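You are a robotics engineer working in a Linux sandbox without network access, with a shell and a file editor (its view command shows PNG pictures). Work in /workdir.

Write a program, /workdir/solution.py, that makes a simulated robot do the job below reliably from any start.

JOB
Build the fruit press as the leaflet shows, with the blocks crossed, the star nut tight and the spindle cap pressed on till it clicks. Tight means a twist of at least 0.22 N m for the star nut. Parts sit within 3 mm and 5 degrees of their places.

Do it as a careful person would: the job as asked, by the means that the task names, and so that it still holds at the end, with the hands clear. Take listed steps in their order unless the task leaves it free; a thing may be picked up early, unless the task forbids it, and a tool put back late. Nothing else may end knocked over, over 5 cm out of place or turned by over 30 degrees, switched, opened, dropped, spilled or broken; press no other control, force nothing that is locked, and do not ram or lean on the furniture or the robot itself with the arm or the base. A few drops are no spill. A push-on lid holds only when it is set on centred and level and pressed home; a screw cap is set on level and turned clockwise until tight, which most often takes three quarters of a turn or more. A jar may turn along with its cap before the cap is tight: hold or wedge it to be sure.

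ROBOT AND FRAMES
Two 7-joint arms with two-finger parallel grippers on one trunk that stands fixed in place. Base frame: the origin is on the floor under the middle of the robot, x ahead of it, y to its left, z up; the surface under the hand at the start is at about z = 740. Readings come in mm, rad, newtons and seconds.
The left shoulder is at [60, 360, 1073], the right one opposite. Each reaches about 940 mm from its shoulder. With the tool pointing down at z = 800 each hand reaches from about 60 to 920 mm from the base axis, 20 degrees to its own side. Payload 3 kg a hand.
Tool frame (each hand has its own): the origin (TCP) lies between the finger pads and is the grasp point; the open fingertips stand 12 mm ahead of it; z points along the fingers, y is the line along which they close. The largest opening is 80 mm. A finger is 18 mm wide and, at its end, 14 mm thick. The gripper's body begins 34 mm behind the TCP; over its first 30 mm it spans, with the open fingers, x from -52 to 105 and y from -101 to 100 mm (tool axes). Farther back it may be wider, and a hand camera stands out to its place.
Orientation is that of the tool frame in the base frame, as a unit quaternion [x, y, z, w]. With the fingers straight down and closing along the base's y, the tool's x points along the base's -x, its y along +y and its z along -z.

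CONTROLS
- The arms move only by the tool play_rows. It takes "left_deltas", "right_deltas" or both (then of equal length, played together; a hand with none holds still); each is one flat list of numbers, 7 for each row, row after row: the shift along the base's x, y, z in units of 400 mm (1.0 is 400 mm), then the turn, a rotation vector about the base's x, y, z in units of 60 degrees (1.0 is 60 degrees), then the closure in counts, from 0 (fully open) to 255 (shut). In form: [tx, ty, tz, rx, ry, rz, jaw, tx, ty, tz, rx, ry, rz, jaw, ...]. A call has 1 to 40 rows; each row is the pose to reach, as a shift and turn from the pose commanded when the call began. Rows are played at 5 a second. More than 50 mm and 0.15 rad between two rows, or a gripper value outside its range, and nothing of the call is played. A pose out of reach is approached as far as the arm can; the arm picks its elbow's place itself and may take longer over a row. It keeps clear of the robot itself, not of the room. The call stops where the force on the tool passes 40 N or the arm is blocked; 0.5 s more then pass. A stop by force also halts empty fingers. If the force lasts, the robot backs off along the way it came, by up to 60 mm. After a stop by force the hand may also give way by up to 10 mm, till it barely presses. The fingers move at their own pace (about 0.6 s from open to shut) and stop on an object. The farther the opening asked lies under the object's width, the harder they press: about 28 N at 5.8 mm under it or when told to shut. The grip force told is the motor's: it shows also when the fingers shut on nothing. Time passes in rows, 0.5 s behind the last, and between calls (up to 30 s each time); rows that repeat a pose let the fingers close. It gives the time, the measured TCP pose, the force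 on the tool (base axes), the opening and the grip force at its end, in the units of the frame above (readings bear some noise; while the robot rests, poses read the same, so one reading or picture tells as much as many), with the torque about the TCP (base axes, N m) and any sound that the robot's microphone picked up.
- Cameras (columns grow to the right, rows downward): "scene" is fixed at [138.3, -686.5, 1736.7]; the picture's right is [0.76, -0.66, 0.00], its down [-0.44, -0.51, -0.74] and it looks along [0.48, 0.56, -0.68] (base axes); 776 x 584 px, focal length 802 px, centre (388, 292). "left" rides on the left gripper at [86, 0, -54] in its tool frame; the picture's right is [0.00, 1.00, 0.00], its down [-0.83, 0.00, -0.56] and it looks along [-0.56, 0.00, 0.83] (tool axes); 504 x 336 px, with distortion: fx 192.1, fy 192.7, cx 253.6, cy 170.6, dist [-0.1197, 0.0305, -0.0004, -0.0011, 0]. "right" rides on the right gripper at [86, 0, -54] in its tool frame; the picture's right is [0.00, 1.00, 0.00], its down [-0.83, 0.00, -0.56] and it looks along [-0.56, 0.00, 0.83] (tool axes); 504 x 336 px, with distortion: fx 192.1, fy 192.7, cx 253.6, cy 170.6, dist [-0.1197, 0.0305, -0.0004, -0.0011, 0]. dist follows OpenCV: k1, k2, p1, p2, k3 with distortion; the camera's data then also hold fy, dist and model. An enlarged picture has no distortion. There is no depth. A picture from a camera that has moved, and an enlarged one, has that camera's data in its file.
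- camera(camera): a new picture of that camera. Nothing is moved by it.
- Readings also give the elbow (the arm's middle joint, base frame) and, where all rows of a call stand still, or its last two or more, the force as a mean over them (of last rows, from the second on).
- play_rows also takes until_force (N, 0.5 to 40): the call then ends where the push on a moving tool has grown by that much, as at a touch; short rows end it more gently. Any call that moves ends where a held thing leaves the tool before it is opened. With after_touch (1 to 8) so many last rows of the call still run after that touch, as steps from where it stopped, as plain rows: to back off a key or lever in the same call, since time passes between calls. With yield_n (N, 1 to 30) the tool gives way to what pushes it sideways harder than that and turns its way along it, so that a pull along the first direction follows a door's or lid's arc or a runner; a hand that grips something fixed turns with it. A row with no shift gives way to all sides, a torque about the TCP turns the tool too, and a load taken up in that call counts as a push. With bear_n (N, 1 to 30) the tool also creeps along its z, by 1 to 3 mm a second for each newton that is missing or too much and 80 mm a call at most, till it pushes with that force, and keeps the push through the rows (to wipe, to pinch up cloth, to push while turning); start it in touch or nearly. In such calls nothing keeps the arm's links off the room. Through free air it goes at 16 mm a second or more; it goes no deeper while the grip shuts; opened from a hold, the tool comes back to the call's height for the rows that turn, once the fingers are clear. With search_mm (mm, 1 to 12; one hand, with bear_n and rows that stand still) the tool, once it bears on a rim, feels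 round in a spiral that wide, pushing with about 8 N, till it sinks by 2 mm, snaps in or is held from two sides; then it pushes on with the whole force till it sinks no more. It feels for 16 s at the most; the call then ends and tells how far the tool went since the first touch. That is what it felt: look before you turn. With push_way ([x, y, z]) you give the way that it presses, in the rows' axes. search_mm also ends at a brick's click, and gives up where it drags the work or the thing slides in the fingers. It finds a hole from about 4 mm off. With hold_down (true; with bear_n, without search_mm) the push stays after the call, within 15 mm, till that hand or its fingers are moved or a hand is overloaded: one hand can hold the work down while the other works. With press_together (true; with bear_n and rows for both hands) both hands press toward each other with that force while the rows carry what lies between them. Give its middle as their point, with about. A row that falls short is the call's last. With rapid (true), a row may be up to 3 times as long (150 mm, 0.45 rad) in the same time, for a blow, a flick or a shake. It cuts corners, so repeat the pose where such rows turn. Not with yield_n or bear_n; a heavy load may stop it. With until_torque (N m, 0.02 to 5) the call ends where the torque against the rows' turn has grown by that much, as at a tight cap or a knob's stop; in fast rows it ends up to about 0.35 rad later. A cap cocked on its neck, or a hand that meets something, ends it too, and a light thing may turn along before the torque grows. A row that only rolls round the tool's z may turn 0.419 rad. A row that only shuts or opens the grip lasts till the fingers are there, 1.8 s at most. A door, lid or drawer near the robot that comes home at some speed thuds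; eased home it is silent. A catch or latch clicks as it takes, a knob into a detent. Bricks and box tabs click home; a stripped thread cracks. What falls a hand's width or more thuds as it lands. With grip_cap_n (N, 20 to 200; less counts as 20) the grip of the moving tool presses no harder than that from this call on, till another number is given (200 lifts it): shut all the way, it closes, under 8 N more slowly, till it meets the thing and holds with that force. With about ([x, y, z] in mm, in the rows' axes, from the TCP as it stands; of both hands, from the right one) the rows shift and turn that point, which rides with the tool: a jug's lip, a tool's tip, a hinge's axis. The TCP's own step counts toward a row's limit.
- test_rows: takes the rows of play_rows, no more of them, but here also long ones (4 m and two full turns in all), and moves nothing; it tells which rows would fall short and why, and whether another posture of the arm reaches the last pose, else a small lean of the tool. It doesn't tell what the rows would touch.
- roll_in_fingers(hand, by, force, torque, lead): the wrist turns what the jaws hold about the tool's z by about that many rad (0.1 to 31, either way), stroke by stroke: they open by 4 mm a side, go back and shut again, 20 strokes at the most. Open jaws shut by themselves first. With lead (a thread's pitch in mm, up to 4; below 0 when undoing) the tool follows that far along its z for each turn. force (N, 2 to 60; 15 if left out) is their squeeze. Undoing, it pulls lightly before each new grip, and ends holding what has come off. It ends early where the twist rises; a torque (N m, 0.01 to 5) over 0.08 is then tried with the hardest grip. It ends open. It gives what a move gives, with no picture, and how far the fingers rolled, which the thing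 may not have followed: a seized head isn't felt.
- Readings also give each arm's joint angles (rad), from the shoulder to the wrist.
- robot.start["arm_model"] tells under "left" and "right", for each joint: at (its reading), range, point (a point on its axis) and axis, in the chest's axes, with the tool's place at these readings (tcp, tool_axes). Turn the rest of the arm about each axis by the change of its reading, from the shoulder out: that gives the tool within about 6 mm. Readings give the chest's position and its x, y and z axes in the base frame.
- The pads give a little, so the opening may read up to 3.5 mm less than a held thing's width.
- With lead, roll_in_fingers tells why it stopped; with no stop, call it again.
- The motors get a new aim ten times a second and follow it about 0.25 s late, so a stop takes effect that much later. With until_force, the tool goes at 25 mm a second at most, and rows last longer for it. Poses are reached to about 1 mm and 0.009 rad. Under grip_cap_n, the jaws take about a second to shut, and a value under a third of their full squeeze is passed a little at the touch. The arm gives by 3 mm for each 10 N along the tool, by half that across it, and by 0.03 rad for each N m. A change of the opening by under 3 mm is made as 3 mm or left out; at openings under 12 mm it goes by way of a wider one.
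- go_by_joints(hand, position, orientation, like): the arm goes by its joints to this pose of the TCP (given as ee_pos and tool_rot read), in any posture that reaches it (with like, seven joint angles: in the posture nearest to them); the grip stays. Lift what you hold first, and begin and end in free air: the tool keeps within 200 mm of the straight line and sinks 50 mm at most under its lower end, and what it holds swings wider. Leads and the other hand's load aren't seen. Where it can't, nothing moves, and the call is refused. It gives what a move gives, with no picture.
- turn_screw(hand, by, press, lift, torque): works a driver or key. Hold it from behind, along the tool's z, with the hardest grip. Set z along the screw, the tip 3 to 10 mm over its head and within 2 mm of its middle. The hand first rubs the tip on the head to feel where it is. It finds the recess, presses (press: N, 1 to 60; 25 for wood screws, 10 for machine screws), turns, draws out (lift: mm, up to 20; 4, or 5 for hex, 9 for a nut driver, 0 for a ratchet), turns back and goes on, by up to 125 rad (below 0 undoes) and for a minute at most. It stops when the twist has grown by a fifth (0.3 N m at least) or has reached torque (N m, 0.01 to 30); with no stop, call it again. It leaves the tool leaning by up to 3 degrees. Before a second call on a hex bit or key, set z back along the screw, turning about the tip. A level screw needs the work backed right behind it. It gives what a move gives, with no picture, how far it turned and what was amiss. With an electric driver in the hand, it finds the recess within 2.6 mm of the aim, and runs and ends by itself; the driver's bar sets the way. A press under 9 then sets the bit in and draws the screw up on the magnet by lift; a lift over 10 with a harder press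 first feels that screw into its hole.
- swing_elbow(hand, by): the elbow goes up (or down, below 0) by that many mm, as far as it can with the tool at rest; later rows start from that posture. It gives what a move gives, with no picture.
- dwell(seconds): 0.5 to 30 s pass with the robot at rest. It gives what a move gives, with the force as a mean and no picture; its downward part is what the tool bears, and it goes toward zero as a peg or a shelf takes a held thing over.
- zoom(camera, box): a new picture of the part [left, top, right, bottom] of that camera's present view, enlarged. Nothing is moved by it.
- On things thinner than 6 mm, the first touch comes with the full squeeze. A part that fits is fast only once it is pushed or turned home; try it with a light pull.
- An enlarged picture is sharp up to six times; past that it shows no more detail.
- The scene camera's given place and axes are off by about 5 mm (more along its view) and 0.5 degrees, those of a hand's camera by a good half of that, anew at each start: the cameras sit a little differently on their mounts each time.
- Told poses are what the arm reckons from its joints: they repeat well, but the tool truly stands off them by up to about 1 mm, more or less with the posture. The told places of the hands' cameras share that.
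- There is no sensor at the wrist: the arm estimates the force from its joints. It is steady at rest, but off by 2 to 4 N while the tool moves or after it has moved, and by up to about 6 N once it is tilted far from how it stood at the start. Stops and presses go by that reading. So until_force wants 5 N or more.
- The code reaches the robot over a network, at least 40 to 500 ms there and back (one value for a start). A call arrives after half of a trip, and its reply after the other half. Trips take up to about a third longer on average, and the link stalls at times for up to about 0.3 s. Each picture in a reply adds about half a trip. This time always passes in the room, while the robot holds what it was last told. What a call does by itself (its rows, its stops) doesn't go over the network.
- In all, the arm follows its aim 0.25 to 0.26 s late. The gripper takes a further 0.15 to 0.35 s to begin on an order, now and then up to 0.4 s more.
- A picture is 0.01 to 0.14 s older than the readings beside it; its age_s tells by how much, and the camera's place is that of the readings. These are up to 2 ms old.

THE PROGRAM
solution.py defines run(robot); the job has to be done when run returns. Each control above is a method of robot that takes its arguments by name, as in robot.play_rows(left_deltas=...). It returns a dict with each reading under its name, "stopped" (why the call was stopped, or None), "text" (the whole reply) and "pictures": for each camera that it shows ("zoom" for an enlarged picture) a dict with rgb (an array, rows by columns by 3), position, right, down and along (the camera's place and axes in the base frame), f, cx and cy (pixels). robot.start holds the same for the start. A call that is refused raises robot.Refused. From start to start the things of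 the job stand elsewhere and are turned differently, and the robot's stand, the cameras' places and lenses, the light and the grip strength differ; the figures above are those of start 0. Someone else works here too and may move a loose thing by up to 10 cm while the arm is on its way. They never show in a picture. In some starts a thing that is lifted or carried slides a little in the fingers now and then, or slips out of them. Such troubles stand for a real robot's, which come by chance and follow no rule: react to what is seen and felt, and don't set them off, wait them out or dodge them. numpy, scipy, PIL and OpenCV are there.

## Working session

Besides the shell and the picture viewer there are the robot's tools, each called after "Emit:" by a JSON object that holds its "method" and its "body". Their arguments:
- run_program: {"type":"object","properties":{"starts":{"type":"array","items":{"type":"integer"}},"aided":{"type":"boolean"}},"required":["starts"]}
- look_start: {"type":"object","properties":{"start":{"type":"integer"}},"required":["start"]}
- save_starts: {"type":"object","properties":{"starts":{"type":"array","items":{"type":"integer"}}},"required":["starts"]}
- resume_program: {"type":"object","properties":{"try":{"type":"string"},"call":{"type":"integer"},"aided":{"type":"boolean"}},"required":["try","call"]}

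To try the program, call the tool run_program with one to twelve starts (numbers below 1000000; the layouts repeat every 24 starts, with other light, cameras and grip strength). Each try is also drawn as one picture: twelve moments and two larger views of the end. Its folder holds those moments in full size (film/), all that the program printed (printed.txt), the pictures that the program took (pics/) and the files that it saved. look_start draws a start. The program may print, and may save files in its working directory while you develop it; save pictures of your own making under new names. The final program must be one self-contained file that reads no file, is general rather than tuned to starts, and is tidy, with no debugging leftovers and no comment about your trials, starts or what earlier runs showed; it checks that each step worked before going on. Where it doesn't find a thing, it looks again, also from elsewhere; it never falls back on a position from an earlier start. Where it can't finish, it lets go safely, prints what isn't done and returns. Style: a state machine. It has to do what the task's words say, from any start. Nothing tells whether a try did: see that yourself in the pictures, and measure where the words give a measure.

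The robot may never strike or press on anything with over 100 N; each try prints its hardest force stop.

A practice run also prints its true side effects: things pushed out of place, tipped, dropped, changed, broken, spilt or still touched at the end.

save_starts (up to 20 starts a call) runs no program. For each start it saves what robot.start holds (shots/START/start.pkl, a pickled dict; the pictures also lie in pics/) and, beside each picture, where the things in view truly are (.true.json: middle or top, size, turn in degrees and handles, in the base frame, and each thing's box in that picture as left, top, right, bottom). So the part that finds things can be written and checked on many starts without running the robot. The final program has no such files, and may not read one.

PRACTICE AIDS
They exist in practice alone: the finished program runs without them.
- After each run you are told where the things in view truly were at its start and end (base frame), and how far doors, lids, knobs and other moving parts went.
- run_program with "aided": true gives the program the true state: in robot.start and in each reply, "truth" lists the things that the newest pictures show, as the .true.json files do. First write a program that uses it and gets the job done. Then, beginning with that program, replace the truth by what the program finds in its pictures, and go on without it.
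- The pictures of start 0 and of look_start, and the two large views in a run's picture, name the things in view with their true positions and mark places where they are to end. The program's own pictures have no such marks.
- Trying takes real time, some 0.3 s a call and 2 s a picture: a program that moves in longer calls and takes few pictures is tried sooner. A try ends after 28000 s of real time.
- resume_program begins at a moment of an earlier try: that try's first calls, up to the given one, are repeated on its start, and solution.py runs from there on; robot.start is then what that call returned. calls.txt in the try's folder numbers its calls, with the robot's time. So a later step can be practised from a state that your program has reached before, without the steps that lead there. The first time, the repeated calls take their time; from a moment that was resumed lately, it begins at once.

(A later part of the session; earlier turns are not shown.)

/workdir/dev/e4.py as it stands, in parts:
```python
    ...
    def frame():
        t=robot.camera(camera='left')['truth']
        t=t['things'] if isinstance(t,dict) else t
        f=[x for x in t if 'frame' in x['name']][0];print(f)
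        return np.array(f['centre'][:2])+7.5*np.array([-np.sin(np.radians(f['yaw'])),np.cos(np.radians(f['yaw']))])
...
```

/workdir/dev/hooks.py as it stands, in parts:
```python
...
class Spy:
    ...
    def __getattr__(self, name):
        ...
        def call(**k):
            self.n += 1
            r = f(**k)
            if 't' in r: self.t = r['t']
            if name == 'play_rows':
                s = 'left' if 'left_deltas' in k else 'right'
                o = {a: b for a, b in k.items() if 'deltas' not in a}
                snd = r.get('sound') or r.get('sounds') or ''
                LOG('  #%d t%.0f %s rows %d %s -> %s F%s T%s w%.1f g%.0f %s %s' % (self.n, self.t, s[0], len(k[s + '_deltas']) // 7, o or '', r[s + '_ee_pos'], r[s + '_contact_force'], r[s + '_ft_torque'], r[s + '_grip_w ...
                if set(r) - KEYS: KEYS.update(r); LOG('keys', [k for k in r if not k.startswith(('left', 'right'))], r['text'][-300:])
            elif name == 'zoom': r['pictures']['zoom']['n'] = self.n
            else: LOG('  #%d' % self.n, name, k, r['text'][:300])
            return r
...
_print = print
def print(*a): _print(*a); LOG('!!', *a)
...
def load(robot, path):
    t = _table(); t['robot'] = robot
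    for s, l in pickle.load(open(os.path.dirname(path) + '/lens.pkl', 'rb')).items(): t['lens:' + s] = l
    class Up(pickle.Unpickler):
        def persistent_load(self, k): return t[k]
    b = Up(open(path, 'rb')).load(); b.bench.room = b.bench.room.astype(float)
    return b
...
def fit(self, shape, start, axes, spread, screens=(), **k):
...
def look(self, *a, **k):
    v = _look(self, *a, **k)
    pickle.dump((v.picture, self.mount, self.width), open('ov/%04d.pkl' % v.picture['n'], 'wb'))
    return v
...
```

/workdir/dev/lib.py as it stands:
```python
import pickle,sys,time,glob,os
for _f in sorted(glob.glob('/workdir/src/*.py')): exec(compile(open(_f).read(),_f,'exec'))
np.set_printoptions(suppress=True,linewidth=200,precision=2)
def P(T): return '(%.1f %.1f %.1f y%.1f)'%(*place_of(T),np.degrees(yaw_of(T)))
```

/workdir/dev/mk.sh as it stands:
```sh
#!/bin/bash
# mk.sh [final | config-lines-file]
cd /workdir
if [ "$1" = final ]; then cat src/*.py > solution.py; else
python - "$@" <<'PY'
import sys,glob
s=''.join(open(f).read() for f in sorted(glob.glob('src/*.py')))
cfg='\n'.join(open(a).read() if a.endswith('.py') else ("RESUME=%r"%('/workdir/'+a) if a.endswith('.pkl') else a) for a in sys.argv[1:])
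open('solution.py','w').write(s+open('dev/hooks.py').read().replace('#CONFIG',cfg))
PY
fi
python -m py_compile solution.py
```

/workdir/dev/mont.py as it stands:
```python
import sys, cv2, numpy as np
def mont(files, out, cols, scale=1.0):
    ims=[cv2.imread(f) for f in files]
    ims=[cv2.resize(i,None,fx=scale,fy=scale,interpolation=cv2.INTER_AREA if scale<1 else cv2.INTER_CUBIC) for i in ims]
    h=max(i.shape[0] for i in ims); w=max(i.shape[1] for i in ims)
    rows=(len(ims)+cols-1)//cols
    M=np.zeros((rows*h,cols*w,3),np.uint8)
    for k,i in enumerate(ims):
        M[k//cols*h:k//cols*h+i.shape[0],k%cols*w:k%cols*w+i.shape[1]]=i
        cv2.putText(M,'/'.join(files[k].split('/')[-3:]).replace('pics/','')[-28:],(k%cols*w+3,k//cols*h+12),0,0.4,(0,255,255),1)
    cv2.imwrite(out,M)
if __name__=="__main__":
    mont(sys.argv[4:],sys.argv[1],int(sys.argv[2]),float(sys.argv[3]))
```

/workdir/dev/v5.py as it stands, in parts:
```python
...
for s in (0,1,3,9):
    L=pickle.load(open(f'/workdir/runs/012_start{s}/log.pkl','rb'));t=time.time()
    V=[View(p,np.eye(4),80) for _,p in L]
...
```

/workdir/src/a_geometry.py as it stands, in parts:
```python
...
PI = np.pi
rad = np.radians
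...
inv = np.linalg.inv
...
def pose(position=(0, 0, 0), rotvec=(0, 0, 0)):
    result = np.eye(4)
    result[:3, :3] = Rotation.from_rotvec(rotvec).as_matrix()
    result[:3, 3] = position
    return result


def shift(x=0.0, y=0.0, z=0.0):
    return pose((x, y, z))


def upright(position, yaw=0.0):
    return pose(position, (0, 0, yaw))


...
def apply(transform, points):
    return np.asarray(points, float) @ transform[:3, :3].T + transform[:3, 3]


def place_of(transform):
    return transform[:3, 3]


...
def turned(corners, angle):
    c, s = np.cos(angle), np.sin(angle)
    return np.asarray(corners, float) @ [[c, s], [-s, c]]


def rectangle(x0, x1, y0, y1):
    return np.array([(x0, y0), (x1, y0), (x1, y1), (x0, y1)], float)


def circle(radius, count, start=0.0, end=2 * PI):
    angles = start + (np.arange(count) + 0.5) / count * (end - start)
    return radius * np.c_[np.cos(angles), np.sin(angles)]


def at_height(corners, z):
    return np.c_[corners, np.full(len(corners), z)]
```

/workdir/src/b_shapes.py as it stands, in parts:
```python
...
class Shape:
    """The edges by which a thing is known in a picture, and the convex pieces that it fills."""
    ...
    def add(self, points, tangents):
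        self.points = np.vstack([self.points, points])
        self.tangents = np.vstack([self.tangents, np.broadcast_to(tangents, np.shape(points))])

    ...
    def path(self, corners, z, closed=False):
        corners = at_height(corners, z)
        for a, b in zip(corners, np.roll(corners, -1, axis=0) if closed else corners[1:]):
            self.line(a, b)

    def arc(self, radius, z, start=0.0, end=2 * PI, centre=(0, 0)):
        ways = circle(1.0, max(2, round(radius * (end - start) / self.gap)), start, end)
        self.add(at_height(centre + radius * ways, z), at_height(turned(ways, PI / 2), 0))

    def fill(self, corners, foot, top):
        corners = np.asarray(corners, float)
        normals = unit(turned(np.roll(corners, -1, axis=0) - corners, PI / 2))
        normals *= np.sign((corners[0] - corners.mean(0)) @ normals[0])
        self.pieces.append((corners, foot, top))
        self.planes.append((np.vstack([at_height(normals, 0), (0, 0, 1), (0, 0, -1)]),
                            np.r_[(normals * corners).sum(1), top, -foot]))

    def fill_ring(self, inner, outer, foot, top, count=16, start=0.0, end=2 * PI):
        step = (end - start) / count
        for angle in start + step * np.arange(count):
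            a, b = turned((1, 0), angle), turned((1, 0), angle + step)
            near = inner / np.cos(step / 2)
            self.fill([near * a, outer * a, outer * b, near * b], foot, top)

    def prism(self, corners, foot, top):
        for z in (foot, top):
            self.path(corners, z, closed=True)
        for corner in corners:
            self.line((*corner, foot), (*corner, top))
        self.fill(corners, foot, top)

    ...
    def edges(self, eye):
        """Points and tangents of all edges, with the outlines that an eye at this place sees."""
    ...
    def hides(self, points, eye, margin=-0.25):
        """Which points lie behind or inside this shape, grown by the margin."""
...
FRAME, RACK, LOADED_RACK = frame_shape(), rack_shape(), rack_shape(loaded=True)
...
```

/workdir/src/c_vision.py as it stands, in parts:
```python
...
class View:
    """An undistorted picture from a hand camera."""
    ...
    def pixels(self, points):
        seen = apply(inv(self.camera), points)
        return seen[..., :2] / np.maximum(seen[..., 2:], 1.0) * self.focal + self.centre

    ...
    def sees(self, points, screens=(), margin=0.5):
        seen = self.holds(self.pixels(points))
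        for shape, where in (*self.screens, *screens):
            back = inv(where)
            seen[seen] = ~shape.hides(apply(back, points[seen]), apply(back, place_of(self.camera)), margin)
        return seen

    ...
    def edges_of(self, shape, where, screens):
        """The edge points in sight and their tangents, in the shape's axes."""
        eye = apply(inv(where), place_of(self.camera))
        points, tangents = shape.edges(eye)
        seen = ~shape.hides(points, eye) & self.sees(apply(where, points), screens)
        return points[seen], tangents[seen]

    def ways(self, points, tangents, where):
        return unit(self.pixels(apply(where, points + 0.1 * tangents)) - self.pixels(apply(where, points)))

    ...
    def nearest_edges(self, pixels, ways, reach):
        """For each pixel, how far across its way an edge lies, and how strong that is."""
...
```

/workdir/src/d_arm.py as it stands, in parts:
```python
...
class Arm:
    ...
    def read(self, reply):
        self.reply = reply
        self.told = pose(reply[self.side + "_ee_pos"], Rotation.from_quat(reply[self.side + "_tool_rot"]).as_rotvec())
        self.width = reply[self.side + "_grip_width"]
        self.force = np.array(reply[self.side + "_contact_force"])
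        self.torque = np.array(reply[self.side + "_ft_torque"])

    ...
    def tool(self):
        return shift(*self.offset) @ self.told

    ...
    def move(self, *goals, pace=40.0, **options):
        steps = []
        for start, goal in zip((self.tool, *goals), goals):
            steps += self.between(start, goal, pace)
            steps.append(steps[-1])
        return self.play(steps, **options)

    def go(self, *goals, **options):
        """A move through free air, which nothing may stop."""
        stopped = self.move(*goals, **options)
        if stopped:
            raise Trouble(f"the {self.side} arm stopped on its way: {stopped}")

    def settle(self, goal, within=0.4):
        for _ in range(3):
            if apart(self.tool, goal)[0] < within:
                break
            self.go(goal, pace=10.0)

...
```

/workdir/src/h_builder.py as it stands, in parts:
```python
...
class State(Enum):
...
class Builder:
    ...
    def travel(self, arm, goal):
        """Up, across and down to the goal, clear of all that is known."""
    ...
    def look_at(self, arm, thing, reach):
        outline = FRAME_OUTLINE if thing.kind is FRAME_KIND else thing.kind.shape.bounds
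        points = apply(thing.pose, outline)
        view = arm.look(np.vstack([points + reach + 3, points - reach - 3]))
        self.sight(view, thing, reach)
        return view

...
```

```bash
cd /workdir; sed -i "s/                if set(r) - KEYS: .*/                x = [k + ': ' + str(v) for k, v in r.items() if not k.startswith(('left', 'right', 'chest', 'stopped', 'text', 'pictures')) and k != 't']; x and LOG('    EXTRA', x)/; s/r\['stopped'\] or '', snd))/(r['stopped'] or '')[:70].replace('stopped in ', '').replace('the force on the tool changed by as much as was asked', 'touch'), snd))/" dev/hooks.py; awk '/== PICK #1[4-9][0-9]/{p=1} p' runs/013_start0/log.txt | grep -E "^(  #|==|    fit|!!)" | cut -c1-150 | tail -62; python dev/mont.py dev/m.png 2 0.7 runs/013_start0/ov/0069.jpg runs/013_start0/ov/0086.jpg runs/013_start0/ov/0099.jpg $(ls runs/013_start0/ov/*.jpg | tail -1)
```

```text
    fit #169 frame 0.95 (628.0 52.2 740.2|-0.0 -0.0 -96.6)
    fit #169 stave 0.88 (680.1 30.0 802.7|-0.0 0.0 65.9)
== CHOOSE #169 t315 cpu55
== PICK #169 t315 cpu56 stave left grip 0 (820.2 289.3 750.0|0.0 0.0 0.3) -> (45.8 33.3 59.5|-0.0 -0.0 126.0) cost 0.8
  #170 t320 l rows 14  -> [816.4, 288.8, 887.3] F[-3.8, 2.7, 3.7] T[-0.41, -0.05, -0.09] w15.6 g0  
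    fit #171 stave 0.78 (816.5 285.9 728.1|-0.0 0.0 -1.2)
  #172 t322 l rows 4  -> [813.5, 286.0, 828.6] F[-2.5, 1.9, 2.6] T[-0.38, -0.02, -0.03] w15.6 g0  
    fit #173 stave 0.71 (815.0 287.3 725.7|-0.0 0.0 -0.1)
  #174 t323 l rows 2  -> [811.8, 287.4, 828.2] F[-3.0, 2.1, 2.7] T[-0.48, -0.06, 0.02] w15.6 g0  
  #175 t326 l rows 8 {'until_force': 8} -> [811.1, 287.1, 803.3] F[-2.1, 2.0, 2.9] T[-0.35, 0.06, 0.07] w15.6 g0  
    fit #176 stave 0.69 (815.6 287.0 729.5|-0.0 -0.0 -0.6)
  #177 t327 l rows 2  -> [812.7, 287.5, 806.1] F[-3.0, 1.8, 2.1] T[-0.45, -0.1, 0.04] w15.6 g0  
  #178 t329 l rows 3  -> [812.8, 287.6, 806.0] F[-2.8, 2.0, 2.0] T[-0.46, -0.09, 0.02] w7.5 g28  
  #179 t330 l rows 5  -> [812.7, 287.3, 832.4] F[-3.0, 3.0, 2.5] T[-0.58, 0.22, 0.0] w7.5 g28  
== INSERT #179 t330 cpu56
  #180 t334 l rows 17  -> [652.6, 2.0, 952.1] F[-2.6, 3.2, 1.1] T[-0.48, -0.14, -0.35] w7.5 g28  
    fit #181 stave 0.59 (658.4 5.3 877.9|0.7 -1.9 29.4)
    fit #181 stave 0.58 (639.3 -6.0 870.3|-3.0 11.5 29.2)
    fit #181 frame 0.95 (627.7 52.2 739.8|-0.0 -0.0 -96.6)
  #182 t338 l rows 4  -> [652.3, 1.8, 930.7] F[-2.8, 3.2, 1.3] T[-0.65, 0.0, -0.24] w7.5 g28  
    fit #183 stave 0.63 (656.7 3.8 858.9|-0.0 0.9 29.6)
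    fit #183 stave 0.68 (655.7 3.0 857.8|-0.9 2.9 29.5)
    fit #183 frame 0.95 (627.8 52.3 740.3|-0.0 -0.0 -96.6)
  #184 t341 l rows 12 {'until_force': 7} -> [649.2, -0.8, 921.5] F[-2.5, 2.1, 1.2] T[-0.39, -0.07, -0.29] w7.5 g28  
  #185 t344 l rows 14 {'until_force': 9} -> [649.3, -0.7, 870.2] F[-2.2, 2.4, 1.1] T[-0.56, -0.01, -0.17] w7.5 g28  
  #186 t346 l rows 3  -> [649.3, -0.7, 870.2] F[-2.4, 1.8, 1.2] T[-0.44, -0.11, -0.13] w15.6 g0  
== VERIFY #186 t346 cpu58
  #187 t348 l rows 5  -> [648.8, -0.4, 914.6] F[-1.9, 1.7, 1.1] T[-0.5, 0.02, -0.31] w15.6 g0  
    fit #188 frame 0.94 (627.8 52.4 739.9|-0.0 -0.0 -96.6)
    fit #188 stave 0.72 (656.5 3.2 802.7|-0.0 0.0 30.0)
== CHOOSE #188 t348 cpu59
== PICK #188 t348 cpu59 stave left grip 0 (744.9 338.9 750.0|0.0 0.0 0.3) -> (-17.5 -53.9 59.5|0.0 0.0 162.0) cost 0.8
  #189 t352 l rows 15  -> [741.6, 338.5, 888.1] F[-4.7, 2.3, 3.1] T[-0.29, -0.11, 0.07] w15.6 g0  
    fit #190 stave 0.77 (745.3 337.2 750.5|-0.0 -0.0 0.8)
  #191 t354 l rows 3  -> [741.6, 338.2, 850.9] F[-3.5, 2.1, 2.4] T[-0.41, -0.1, 0.04] w15.6 g0  
    fit #192 stave 0.79 (745.0 337.3 749.3|-0.0 -0.0 0.9)
  #193 t357 l rows 8 {'until_force': 8} -> [742.1, 336.6, 825.7] F[-3.0, 2.6, 4.2] T[-0.59, 0.18, -0.03] w15.6 g0  
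    fit #194 stave 0.70 (745.2 337.3 745.1|-0.0 -0.0 1.1)
  #195 t358 l rows 2  -> [742.0, 338.1, 821.8] F[-3.5, 1.8, 3.4] T[-0.4, -0.04, -0.09] w15.6 g0  
  #196 t359 l rows 2  -> [742.2, 336.9, 821.7] F[-2.8, 2.2, 1.9] T[-0.36, -0.18, -0.19] w15.6 g0  
  #197 t361 l rows 3  -> [742.2, 337.0, 821.6] F[-2.6, 2.5, 1.9] T[-0.36, -0.17, -0.18] w7.5 g28  
  #198 t362 l rows 5  -> [741.9, 336.0, 847.9] F[-2.6, 2.3, 2.6] T[-0.33, -0.13, -0.11] w7.5 g28  
== INSERT #198 t362 cpu60
  #199 t366 l rows 14  -> [574.3, 73.8, 952.6] F[-1.0, 1.4, -0.5] T[-0.17, 0.0, -0.25] w7.5 g28  
    fit #200 stave 0.77 (575.5 75.7 876.8|-0.4 0.8 65.5)
    fit #200 frame 0.95 (629.3 51.2 740.0|-0.0 -0.0 -96.7)
  #201 t369 l rows 4  -> [576.7, 73.2, 931.9] F[-1.8, 2.1, -0.4] T[-0.19, -0.13, -0.32] w7.5 g28  
    fit #202 stave 0.71 (578.1 76.1 856.6|-0.2 0.1 65.4)
    fit #202 stave 0.85 (578.3 76.9 858.9|1.1 -1.4 65.3)
    fit #202 frame 0.97 (629.2 51.5 740.2|-0.0 -0.0 -96.6)
  #203 t371 l rows 2  -> [576.7, 73.1, 930.4] F[-1.0, 1.3, -0.2] T[-0.18, -0.01, -0.23] w7.5 g29  
    fit #204 stave 0.90 (578.1 76.3 857.7|0.5 -0.8 65.0)
    fit #204 frame 0.98 (629.2 51.4 740.3|-0.0 -0.0 -96.6)
  #205 t372 l rows 2  -> [576.7, 72.9, 928.7] F[-1.2, 0.8, 0.2] T[-0.08, -0.09, -0.24] w7.5 g28  
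    fit #206 stave 0.86 (577.4 76.3 856.3|0.8 -0.6 65.4)
    fit #206 frame 0.98 (628.9 51.6 740.2|-0.0 -0.0 -96.6)
  #207 t374 l rows 2  -> [576.2, 72.8, 929.6] F[-1.5, 1.5, -1.2] T[-0.1, -0.11, -0.25] w7.5 g28  
    fit #208 stave 0.88 (577.8 74.8 857.3|-0.2 -0.1 65.3)
    fit #208 frame 0.98 (629.4 51.4 740.2|-0.0 -0.0 -96.6)
  #209 t376 l rows 10 {'until_force': 7} -> [576.7, 72.4, 925.4] F[-2.3, 2.3, -0.7] T[-0.33, -0.19, -0.25] w7.5 g28 stopped in row 9 (left hand): the 
!! insert: the stave doesn't go in
== RECOVER #209 t376 cpu62
```

View /workdir/dev/m.png

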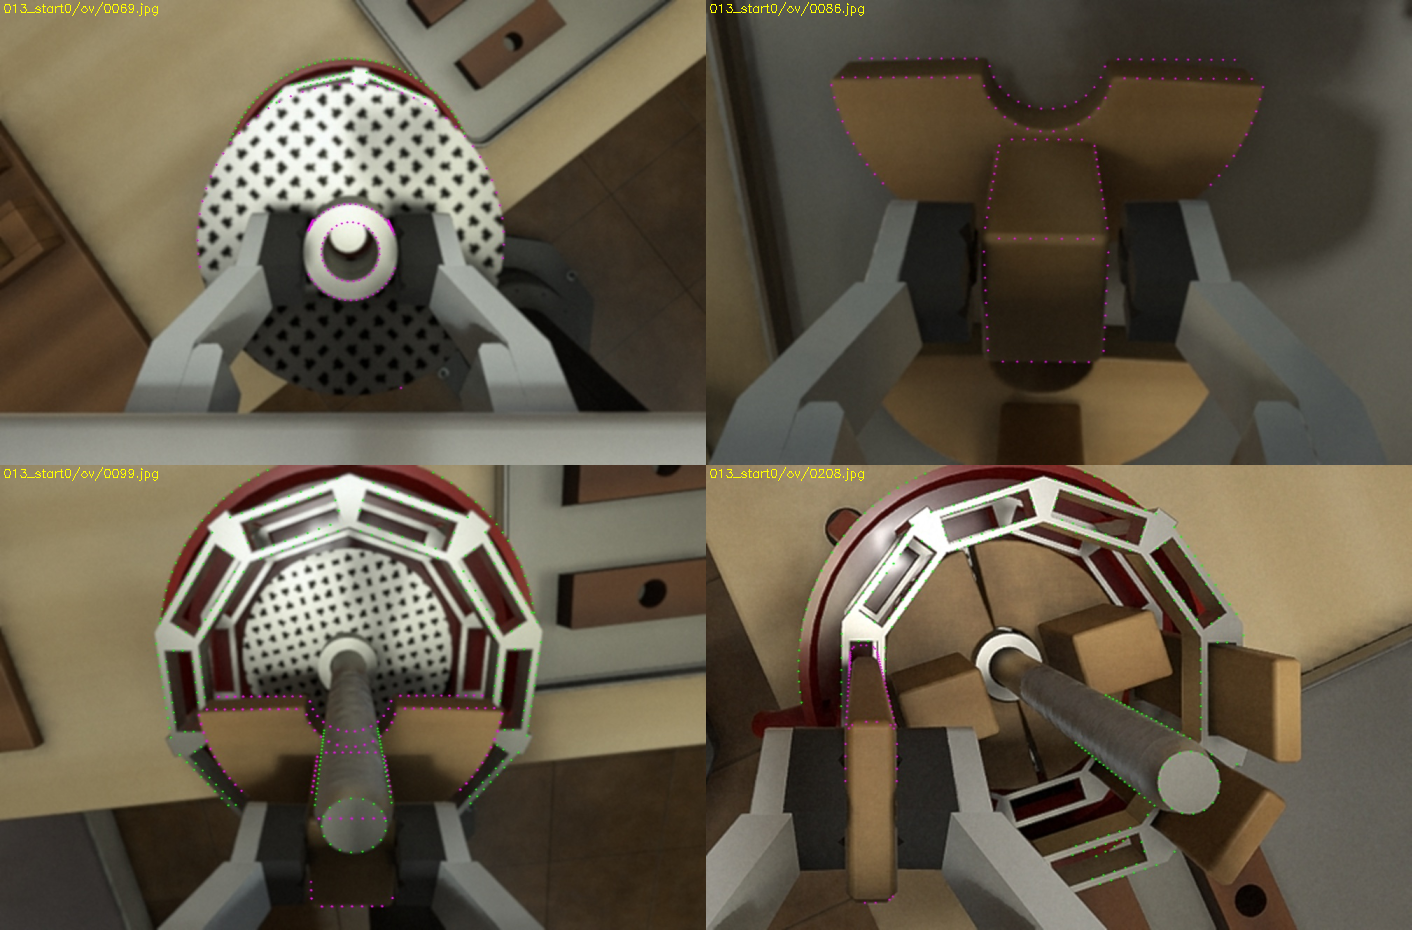

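```bash
cd /workdir; cat > dev/c1.py <<'EOF'
def exp(self):
    job=self.job;arm=job.arm;b=self.bench
    self.held=self.held@shift(z=750-job.thing.pose[2,3])
    def tip(): return arm.look(apply(arm.tool@self.held,at_height(rectangle(-16,16,-6,6),0)))
    def base(l): return shift(z=l)@b.frame.pose@job.target@inv(self.held)
    self.travel(arm,base(54+25));tip()
    self.look_at(arm,b.frame,4)
    arm.settle(base(57));tip()
    for d in [(0,0),(0,1),(0,-1),(0,2),(0,-2),(0,3),(0,-3),(1,0),(-1,0),(2,0),(-2,0),(3,0),(-3,0)]:
        g=base(57)@self.held@shift(*d)@inv(self.held)
        arm.go(g,pace=5.);arm.settle(g)
        a=inv(b.frame.pose@job.target)@arm.tool@self.held
        s=arm.move(shift(z=-9)@g,pace=1.,until_force=6)
        e=inv(b.frame.pose@job.target)@arm.tool@self.held
        _print(d,place_of(a).round(1),place_of(e).round(1),bool(s),arm.force)
        if d==(0,0): tip()
        arm.go(shift(z=57-e[2,3])@arm.tool,pace=5.)
    self.look_at(arm,b.frame,4);tip()
    return State.DONE
Builder.insert=exp
EOF
dev/mk.sh runs/013_start0/st/0198_insert.pkl dev/c1.py; sed -n '195,201p' runs/013_start0/calls.txt | cut -c1-120
```

```text
195 358.1 s play_rows
196 359.2 s play_rows
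197 360.8 s play_rows
198 362.5 s play_rows
199 366.0 s play_rows
200 366.2 s zoom
201 369.2 s play_rows
```

Emit:
{"method": "resume_program", "body": {"try": "013_start0", "call": 198}}

```text
start 0: the program ran to its end; ended at 468 s after 81 calls; force stops 0; side effects: press stave9 is still touched; picture: runs/014_start0/film.png
truly, at the start (base frame, mm): fruit press frame middle [744.0, 91.0, 833.0], turned -83.0 degrees; press stave middle [820.0, 490.0, 790.0], turned 0.0 degrees; press stave middle [820.0, 440.0, 790.0], turned 0.0 degrees; press stave middle [820.0, 390.0, 790.0], turned 0.0 degrees; press stave middle [820.0, 340.0, 790.0], turned 0.0 degrees; press stave middle [820.0, 290.0, 790.0], turned 0.0 degrees; press stave middle [745.0, 490.0, 790.0], turned 0.0 degrees; press stave middle [745.0, 440.0, 790.0], turned 0.0 degrees; press stave middle [745.0, 390.0, 790.0], turned 0.0 degrees; press stave middle [745.0, 340.0, 790.0], turned 0.0 degrees; press stave middle [745.0, 290.0, 790.0], turned 0.0 degrees; drain plate middle [800.0, -113.0, 753.0], turned -90.0 degrees; half plate middle [829.0, -240.0, 767.0], turned -90.0 degrees; press block middle [700.0, -113.0, 753.0], turned -90.0 degrees; half plate middle [749.0, -240.0, 767.0], turned -90.0 degrees; press block middle [635.0, -113.0, 753.0], turned -90.0 degrees
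truly, at the end (base frame, mm): fruit press frame middle [623.0, 55.0, 833.0], turned -97.0 degrees; press stave middle [820.0, 490.0, 790.0], turned 0.0 degrees; press stave middle [820.0, 440.0, 790.0], turned 0.0 degrees; press stave middle [820.0, 390.0, 790.0], turned 0.0 degrees; press stave middle [820.0, 340.0, 790.0], turned 0.0 degrees; press stave middle [657.0, 5.0, 840.0], turned 29.0 degrees; press stave middle [745.0, 490.0, 790.0], turned 0.0 degrees; press stave middle [745.0, 440.0, 790.0], turned 0.0 degrees; press stave middle [745.0, 390.0, 790.0], turned 0.0 degrees; press stave middle [577.0, 73.0, 896.0], turned 66.0 degrees; press stave middle [680.0, 31.0, 840.0], turned 66.0 degrees; drain plate middle [629.0, 54.0, 809.0], turned -81.0 degrees; half plate middle [652.0, 52.0, 827.0], turned -97.0 degrees; press block middle [700.0, -113.0, 753.0], turned -90.0 degrees; half plate middle [605.0, 57.0, 827.0], turned 83.0 degrees; press block middle [635.0, -113.0, 753.0], turned -90.0 degrees
(0, 0) [ 0.4 -0.1 57.3] [ 0.2 -0.  47.9] False [-1.   2.7 -0.4]
(0, 1) [-0.1  1.3 57. ] [ 0.2  0.4 47.9] False [-1.1  0.1 -0.4]
(0, -1) [ 0.4 -0.4 56.5] [ 0.3 -0.5 48.1] False [-3.2  2.2 -0.5]
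(0, 2) [-0.4  1.7 56.8] [ 0.   0.9 47.5] False [-1.2 -0.2 -1. ]
(0, -2) [ 0.4 -2.5 56.9] [ 0.3 -2.4 54.6] True [-1.1  0.  -0.3]
(0, 3) [ 1.   2.8 56.7] [-0.6  2.4 54.6] True [-1.6  2.4 -1. ]
(0, -3) [-0.6 -3.5 56.9] [-0.9 -3.1 54.6] True [-0.7  1.8 -1.2]
(1, 0) [ 1.2 -1.  56.6] [ 0.5 -0.  48.5] False [-2.3  0.9 -1.7]
(-1, 0) [-1.1 -0.2 56.7] [-0.   0.3 48.6] False [-0.3  3.   0.8]
(2, 0) [ 2.6 -0.3 57.1] [ 1.1 -0.1 47.5] False [-2.5  0.3 -0.4]
(-2, 0) [-1.4 -0.3 57.8] [-0.5  0.2 53. ] True [-1.6  1.8 -0.6]
(3, 0) [ 3.2 -0.1 57.1] [ 3.2 -0.3 54.6] True [-1.7  2.2  0. ]
(-3, 0) [-2.4 -0.4 57. ] [-3.4 -0.  54.6] True [-1.7  1.6 -1.3]
built 5 calls 279 t 466.8
```

```bash
cd /workdir; cat > dev/show.py <<'EOF'
# show.py run cols scale n1 n2 ...   (overlay if there is one; prefix r for raw)
import sys,pickle,cv2,numpy as np,os,glob
run=glob.glob('/workdir/runs/'+sys.argv[1]+'*')[0];cols=int(sys.argv[2]);sc=float(sys.argv[3]);ims=[]
for a in sys.argv[4:]:
    n=int(a.lstrip('r'));f=f'{run}/ov/{n:04d}'
    im=cv2.imread(f+'.jpg') if a[0]!='r' and os.path.exists(f+'.jpg') else pickle.load(open(f+'.pkl','rb'))[0]['rgb'][...,::-1]
    im=cv2.resize(np.ascontiguousarray(im),(int(504*sc),int(336*sc)),interpolation=cv2.INTER_CUBIC if sc*504>im.shape[1] else cv2.INTER_AREA)
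    cv2.putText(im,str(n),(3,14),0,.5,(0,255,255),1);ims.append(im)
while len(ims)%cols: ims.append(ims[0]*0)
cv2.imwrite('/workdir/dev/m.png',np.vstack([np.hstack(ims[i:i+cols]) for i in range(0,len(ims),cols)]))
EOF
ls runs/014_start0/ov | grep pkl | tr '\n' ' '; n=($(ls runs/014_start0/ov | grep pkl | cut -c1-4)); python dev/show.py 014 2 1.2 ${n[0]} ${n[2]} ${n[3]} ${n[5]}; cp dev/m.png dev/m2.png; python dev/show.py 013 2 1.2 171 176 190 194
```

```text
0200.pkl 0201.pkl 0205.pkl 0211.pkl 0278.pkl 0279.pkl 
```

View /workdir/dev/m2.png

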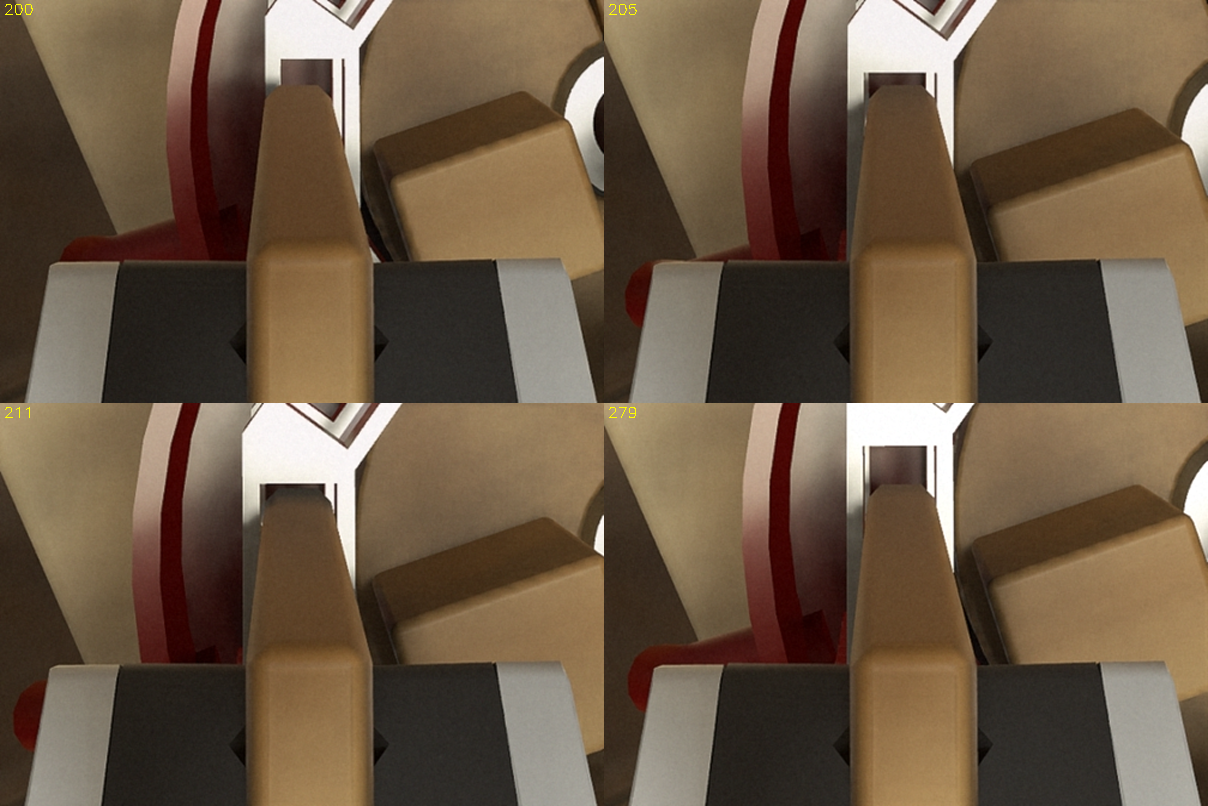

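View /workdir/dev/m.png

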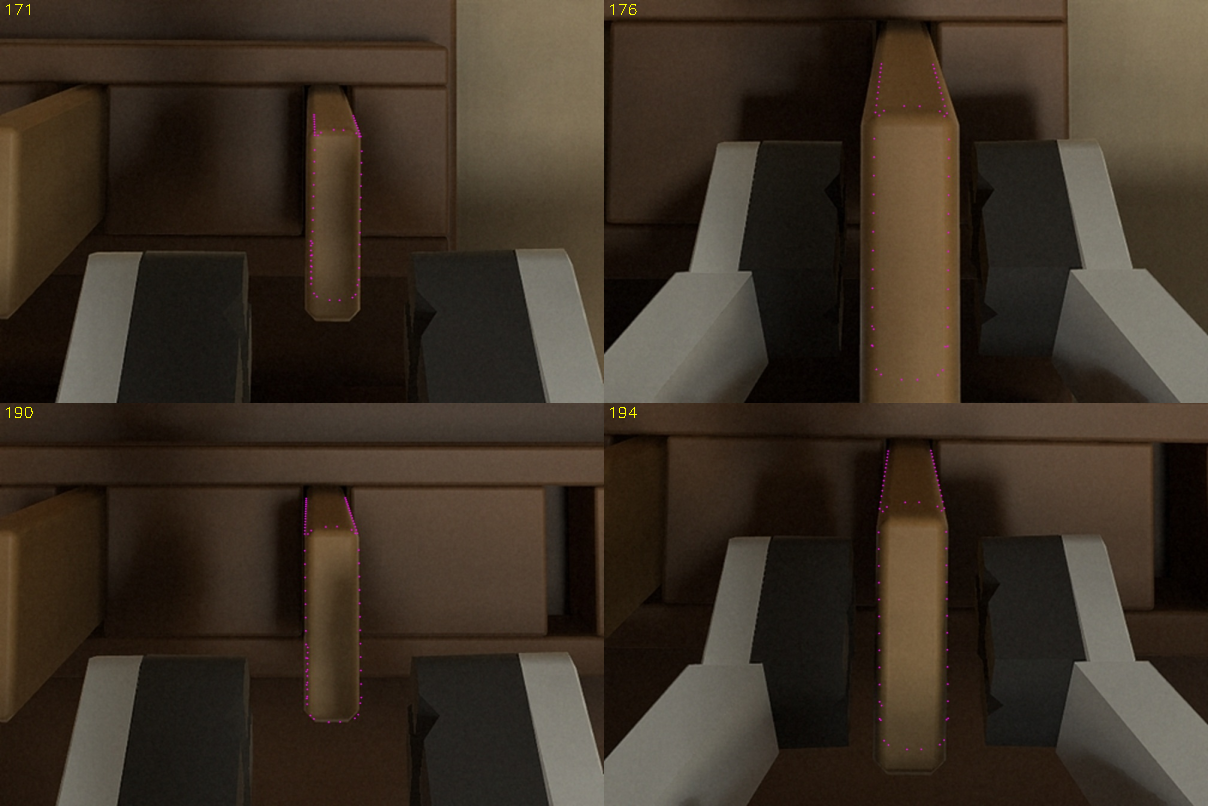

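```bash
cd /workdir; python - <<'EOF'
import json,glob
d=json.load(open(sorted(glob.glob('/workdir/shots/0/pics/*scene.true.json'))[0]))
seen=set()
for t in (d if isinstance(d,list) else d.get('things',d)):
    if t['name'] not in seen: seen.add(t['name']);print({k:v for k,v in t.items() if k!='box'})
EOF
python dev/show.py 013 2 1.4 56 58 80 112
```

```text
{'name': 'fruit press frame', 'centre': [744.0, 91.0, 833.0], 'size': [171.0, 204.0, 186.0], 'yaw': -83.0, 'tilt': 0, 'foot_top_z': [740.0, 926.0]}
{'name': 'press stave', 'centre': [820.0, 490.0, 790.0], 'size': [28.0, 8.0, 80.0], 'yaw': 0.0, 'tilt': 0, 'foot_top_z': [750.0, 830.0]}
{'name': 'drain plate', 'centre': [800.0, -113.0, 753.0], 'size': [93.0, 93.0, 19.0], 'yaw': -90.0, 'tilt': 0, 'foot_top_z': [744.0, 763.0]}
{'name': 'half plate', 'centre': [829.0, -240.0, 767.0], 'size': [95.0, 47.0, 46.0], 'yaw': -90.0, 'tilt': 0, 'foot_top_z': [744.0, 790.0]}
{'name': 'press block', 'centre': [700.0, -113.0, 753.0], 'size': [86.0, 30.0, 18.0], 'yaw': -90.0, 'tilt': 0, 'foot_top_z': [744.0, 762.0]}
```

View /workdir/dev/m.png

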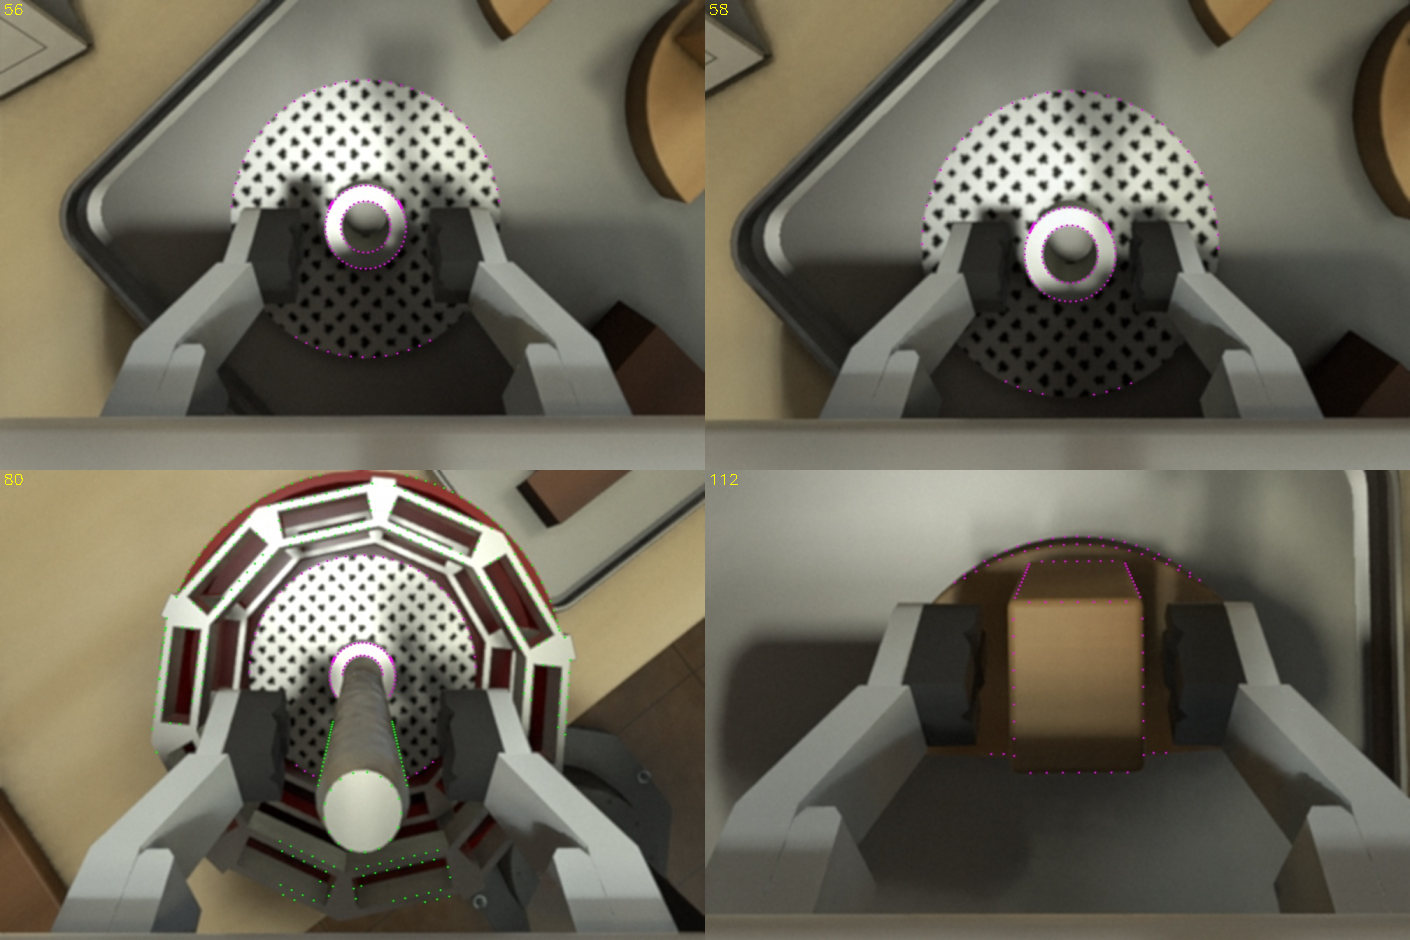

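```bash
cd /workdir; cat >> dev/lib.py <<'EOF'
def V(run,n): return View(*pickle.load(open(glob.glob(f'/workdir/runs/{run}*/ov/{n:04d}.pkl')[0],'rb')))
def overlay(v,items,sc=2):
    im=cv2.resize(np.ascontiguousarray(v.picture['rgb'][...,::-1]),(504*sc,336*sc),interpolation=cv2.INTER_CUBIC);f=np.array([504*sc/v.image.shape[1],336*sc/v.image.shape[0]])
    for sh,T,scr in items:
        for p in v.pixels(apply(T,v.edges_of(sh,T,scr)[0])): cv2.circle(im,tuple(np.round(((p+.5)*f-.5)*16).astype(int)),14,(255,0,255),-1,cv2.LINE_AA,4)
    return im
def tile(ims,cols):
    ims=list(ims)
    while len(ims)%cols: ims.append(ims[0]*0)
    cv2.imwrite('/workdir/dev/m.png',np.vstack([np.hstack(ims[i:i+cols]) for i in range(0,len(ims),cols)]))
def dims(make,p0,obs,round_=False):
    """fit sizes with the height fixed; obs: (view,pose,screens)"""
    p=np.array(p0,float);poses=[o[1] for o in obs]
    for it in range(4):
        sh=make(*p);J=[];R=[];W=[];n=len(p)
        for i,(v,_,scr) in enumerate(obs):
            T=poses[i]=v.fit(sh,poses[i],shift(*place_of(poses[i])),(3,3,1e-3,1e-5,1e-5,1e-5 if round_ else .05),scr,(4,3,2)).pose
            eye=apply(inv(T),place_of(v.camera));pts,tan=sh.edges(eye);ok=~sh.hides(pts,eye)&v.sees(apply(T,pts),scr)
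            px=v.pixels(apply(T,pts[ok]));ways=v.ways(pts[ok],tan[ok],T);ac=turned(ways,PI/2);off,st=v.nearest_edges(px,ways,3)
            j=np.zeros((len(px),n+2*len(obs)))
            for k in range(n):
                q=make(*(p+1e-3*np.eye(n)[k])).edges(eye)[0]
                if len(q)==len(pts): j[:,k]=((v.pixels(apply(T,q[ok]))-px)*ac).sum(1)/1e-3
            for k in range(2): j[:,n+2*i+k]=((v.pixels(apply(T,pts[ok])+1e-3*np.eye(3)[k])-px)*ac).sum(1)/1e-3
            J.append(j);R.append(off);W.append(np.minimum(st/15,1)/(1+(off/1.2)**2))
        J,R,W=np.vstack(J),np.hstack(R),np.hstack(W)
        p+=np.linalg.solve(J.T@(J*W[:,None])+2*np.eye(J.shape[1]),J.T@(W*R))[:n]
    return p
EOF
cat > dev/t.py <<'EOF'
exec(open('/workdir/dev/lib.py').read())
def dr(R,ro,ri):
    s=Shape(4.);s.arc(R,4);s.fill(circle(R,24),0,4);s.gap=1.5;s.arc(ro,19);s.arc(ri,19);s.fill_ring(ri,ro,4,19);return s
for n in (54,56,58): print(dims(dr,(47,12.5,7.7),[(V('013',n),upright((799,-113,744)),())],True))
print(dims(dr,(47,12.5,7.7),[(V('013',80),upright((627.5,54.8,799.5)),[(FRAME,upright((627.3,54.8,740),rad(-96.5)))])],True))
def hp(outer,notch,t,flat,w,y0,y1):
    shape=Shape()
    for z in (0, t):
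        shape.arc(outer, z, 0.03, PI - 0.03);shape.arc(notch, z, 0.1, PI - 0.1)
        for sense in (-1, 1): shape.path([(sense * notch, flat), (sense * outer, flat)], z)
    shape.fill_ring(notch, outer, 0, t, 12, 0.04, PI - 0.04);shape.prism(rectangle(-w,w,y0,y1), t, 46);return shape
print(dims(hp,(47.4,14.1,11.8,1,10.6,16.1,43.6),[(V('013',n),upright((723.6,-239.9,744),rad(-89)),()) for n in (82,84,86)]+[(V('013',n),upright((803,-239.9,744),rad(-90)),()) for n in (108,110,112)]))
EOF
python dev/t.py
```

```text
[47.91 12.86  7.67]
[48.01 12.86  7.72]
[48.16 12.92  7.77]
[48.22 12.84  7.63]
[47.88 14.36 11.83  1.69 10.85 16.31 44.49]
```

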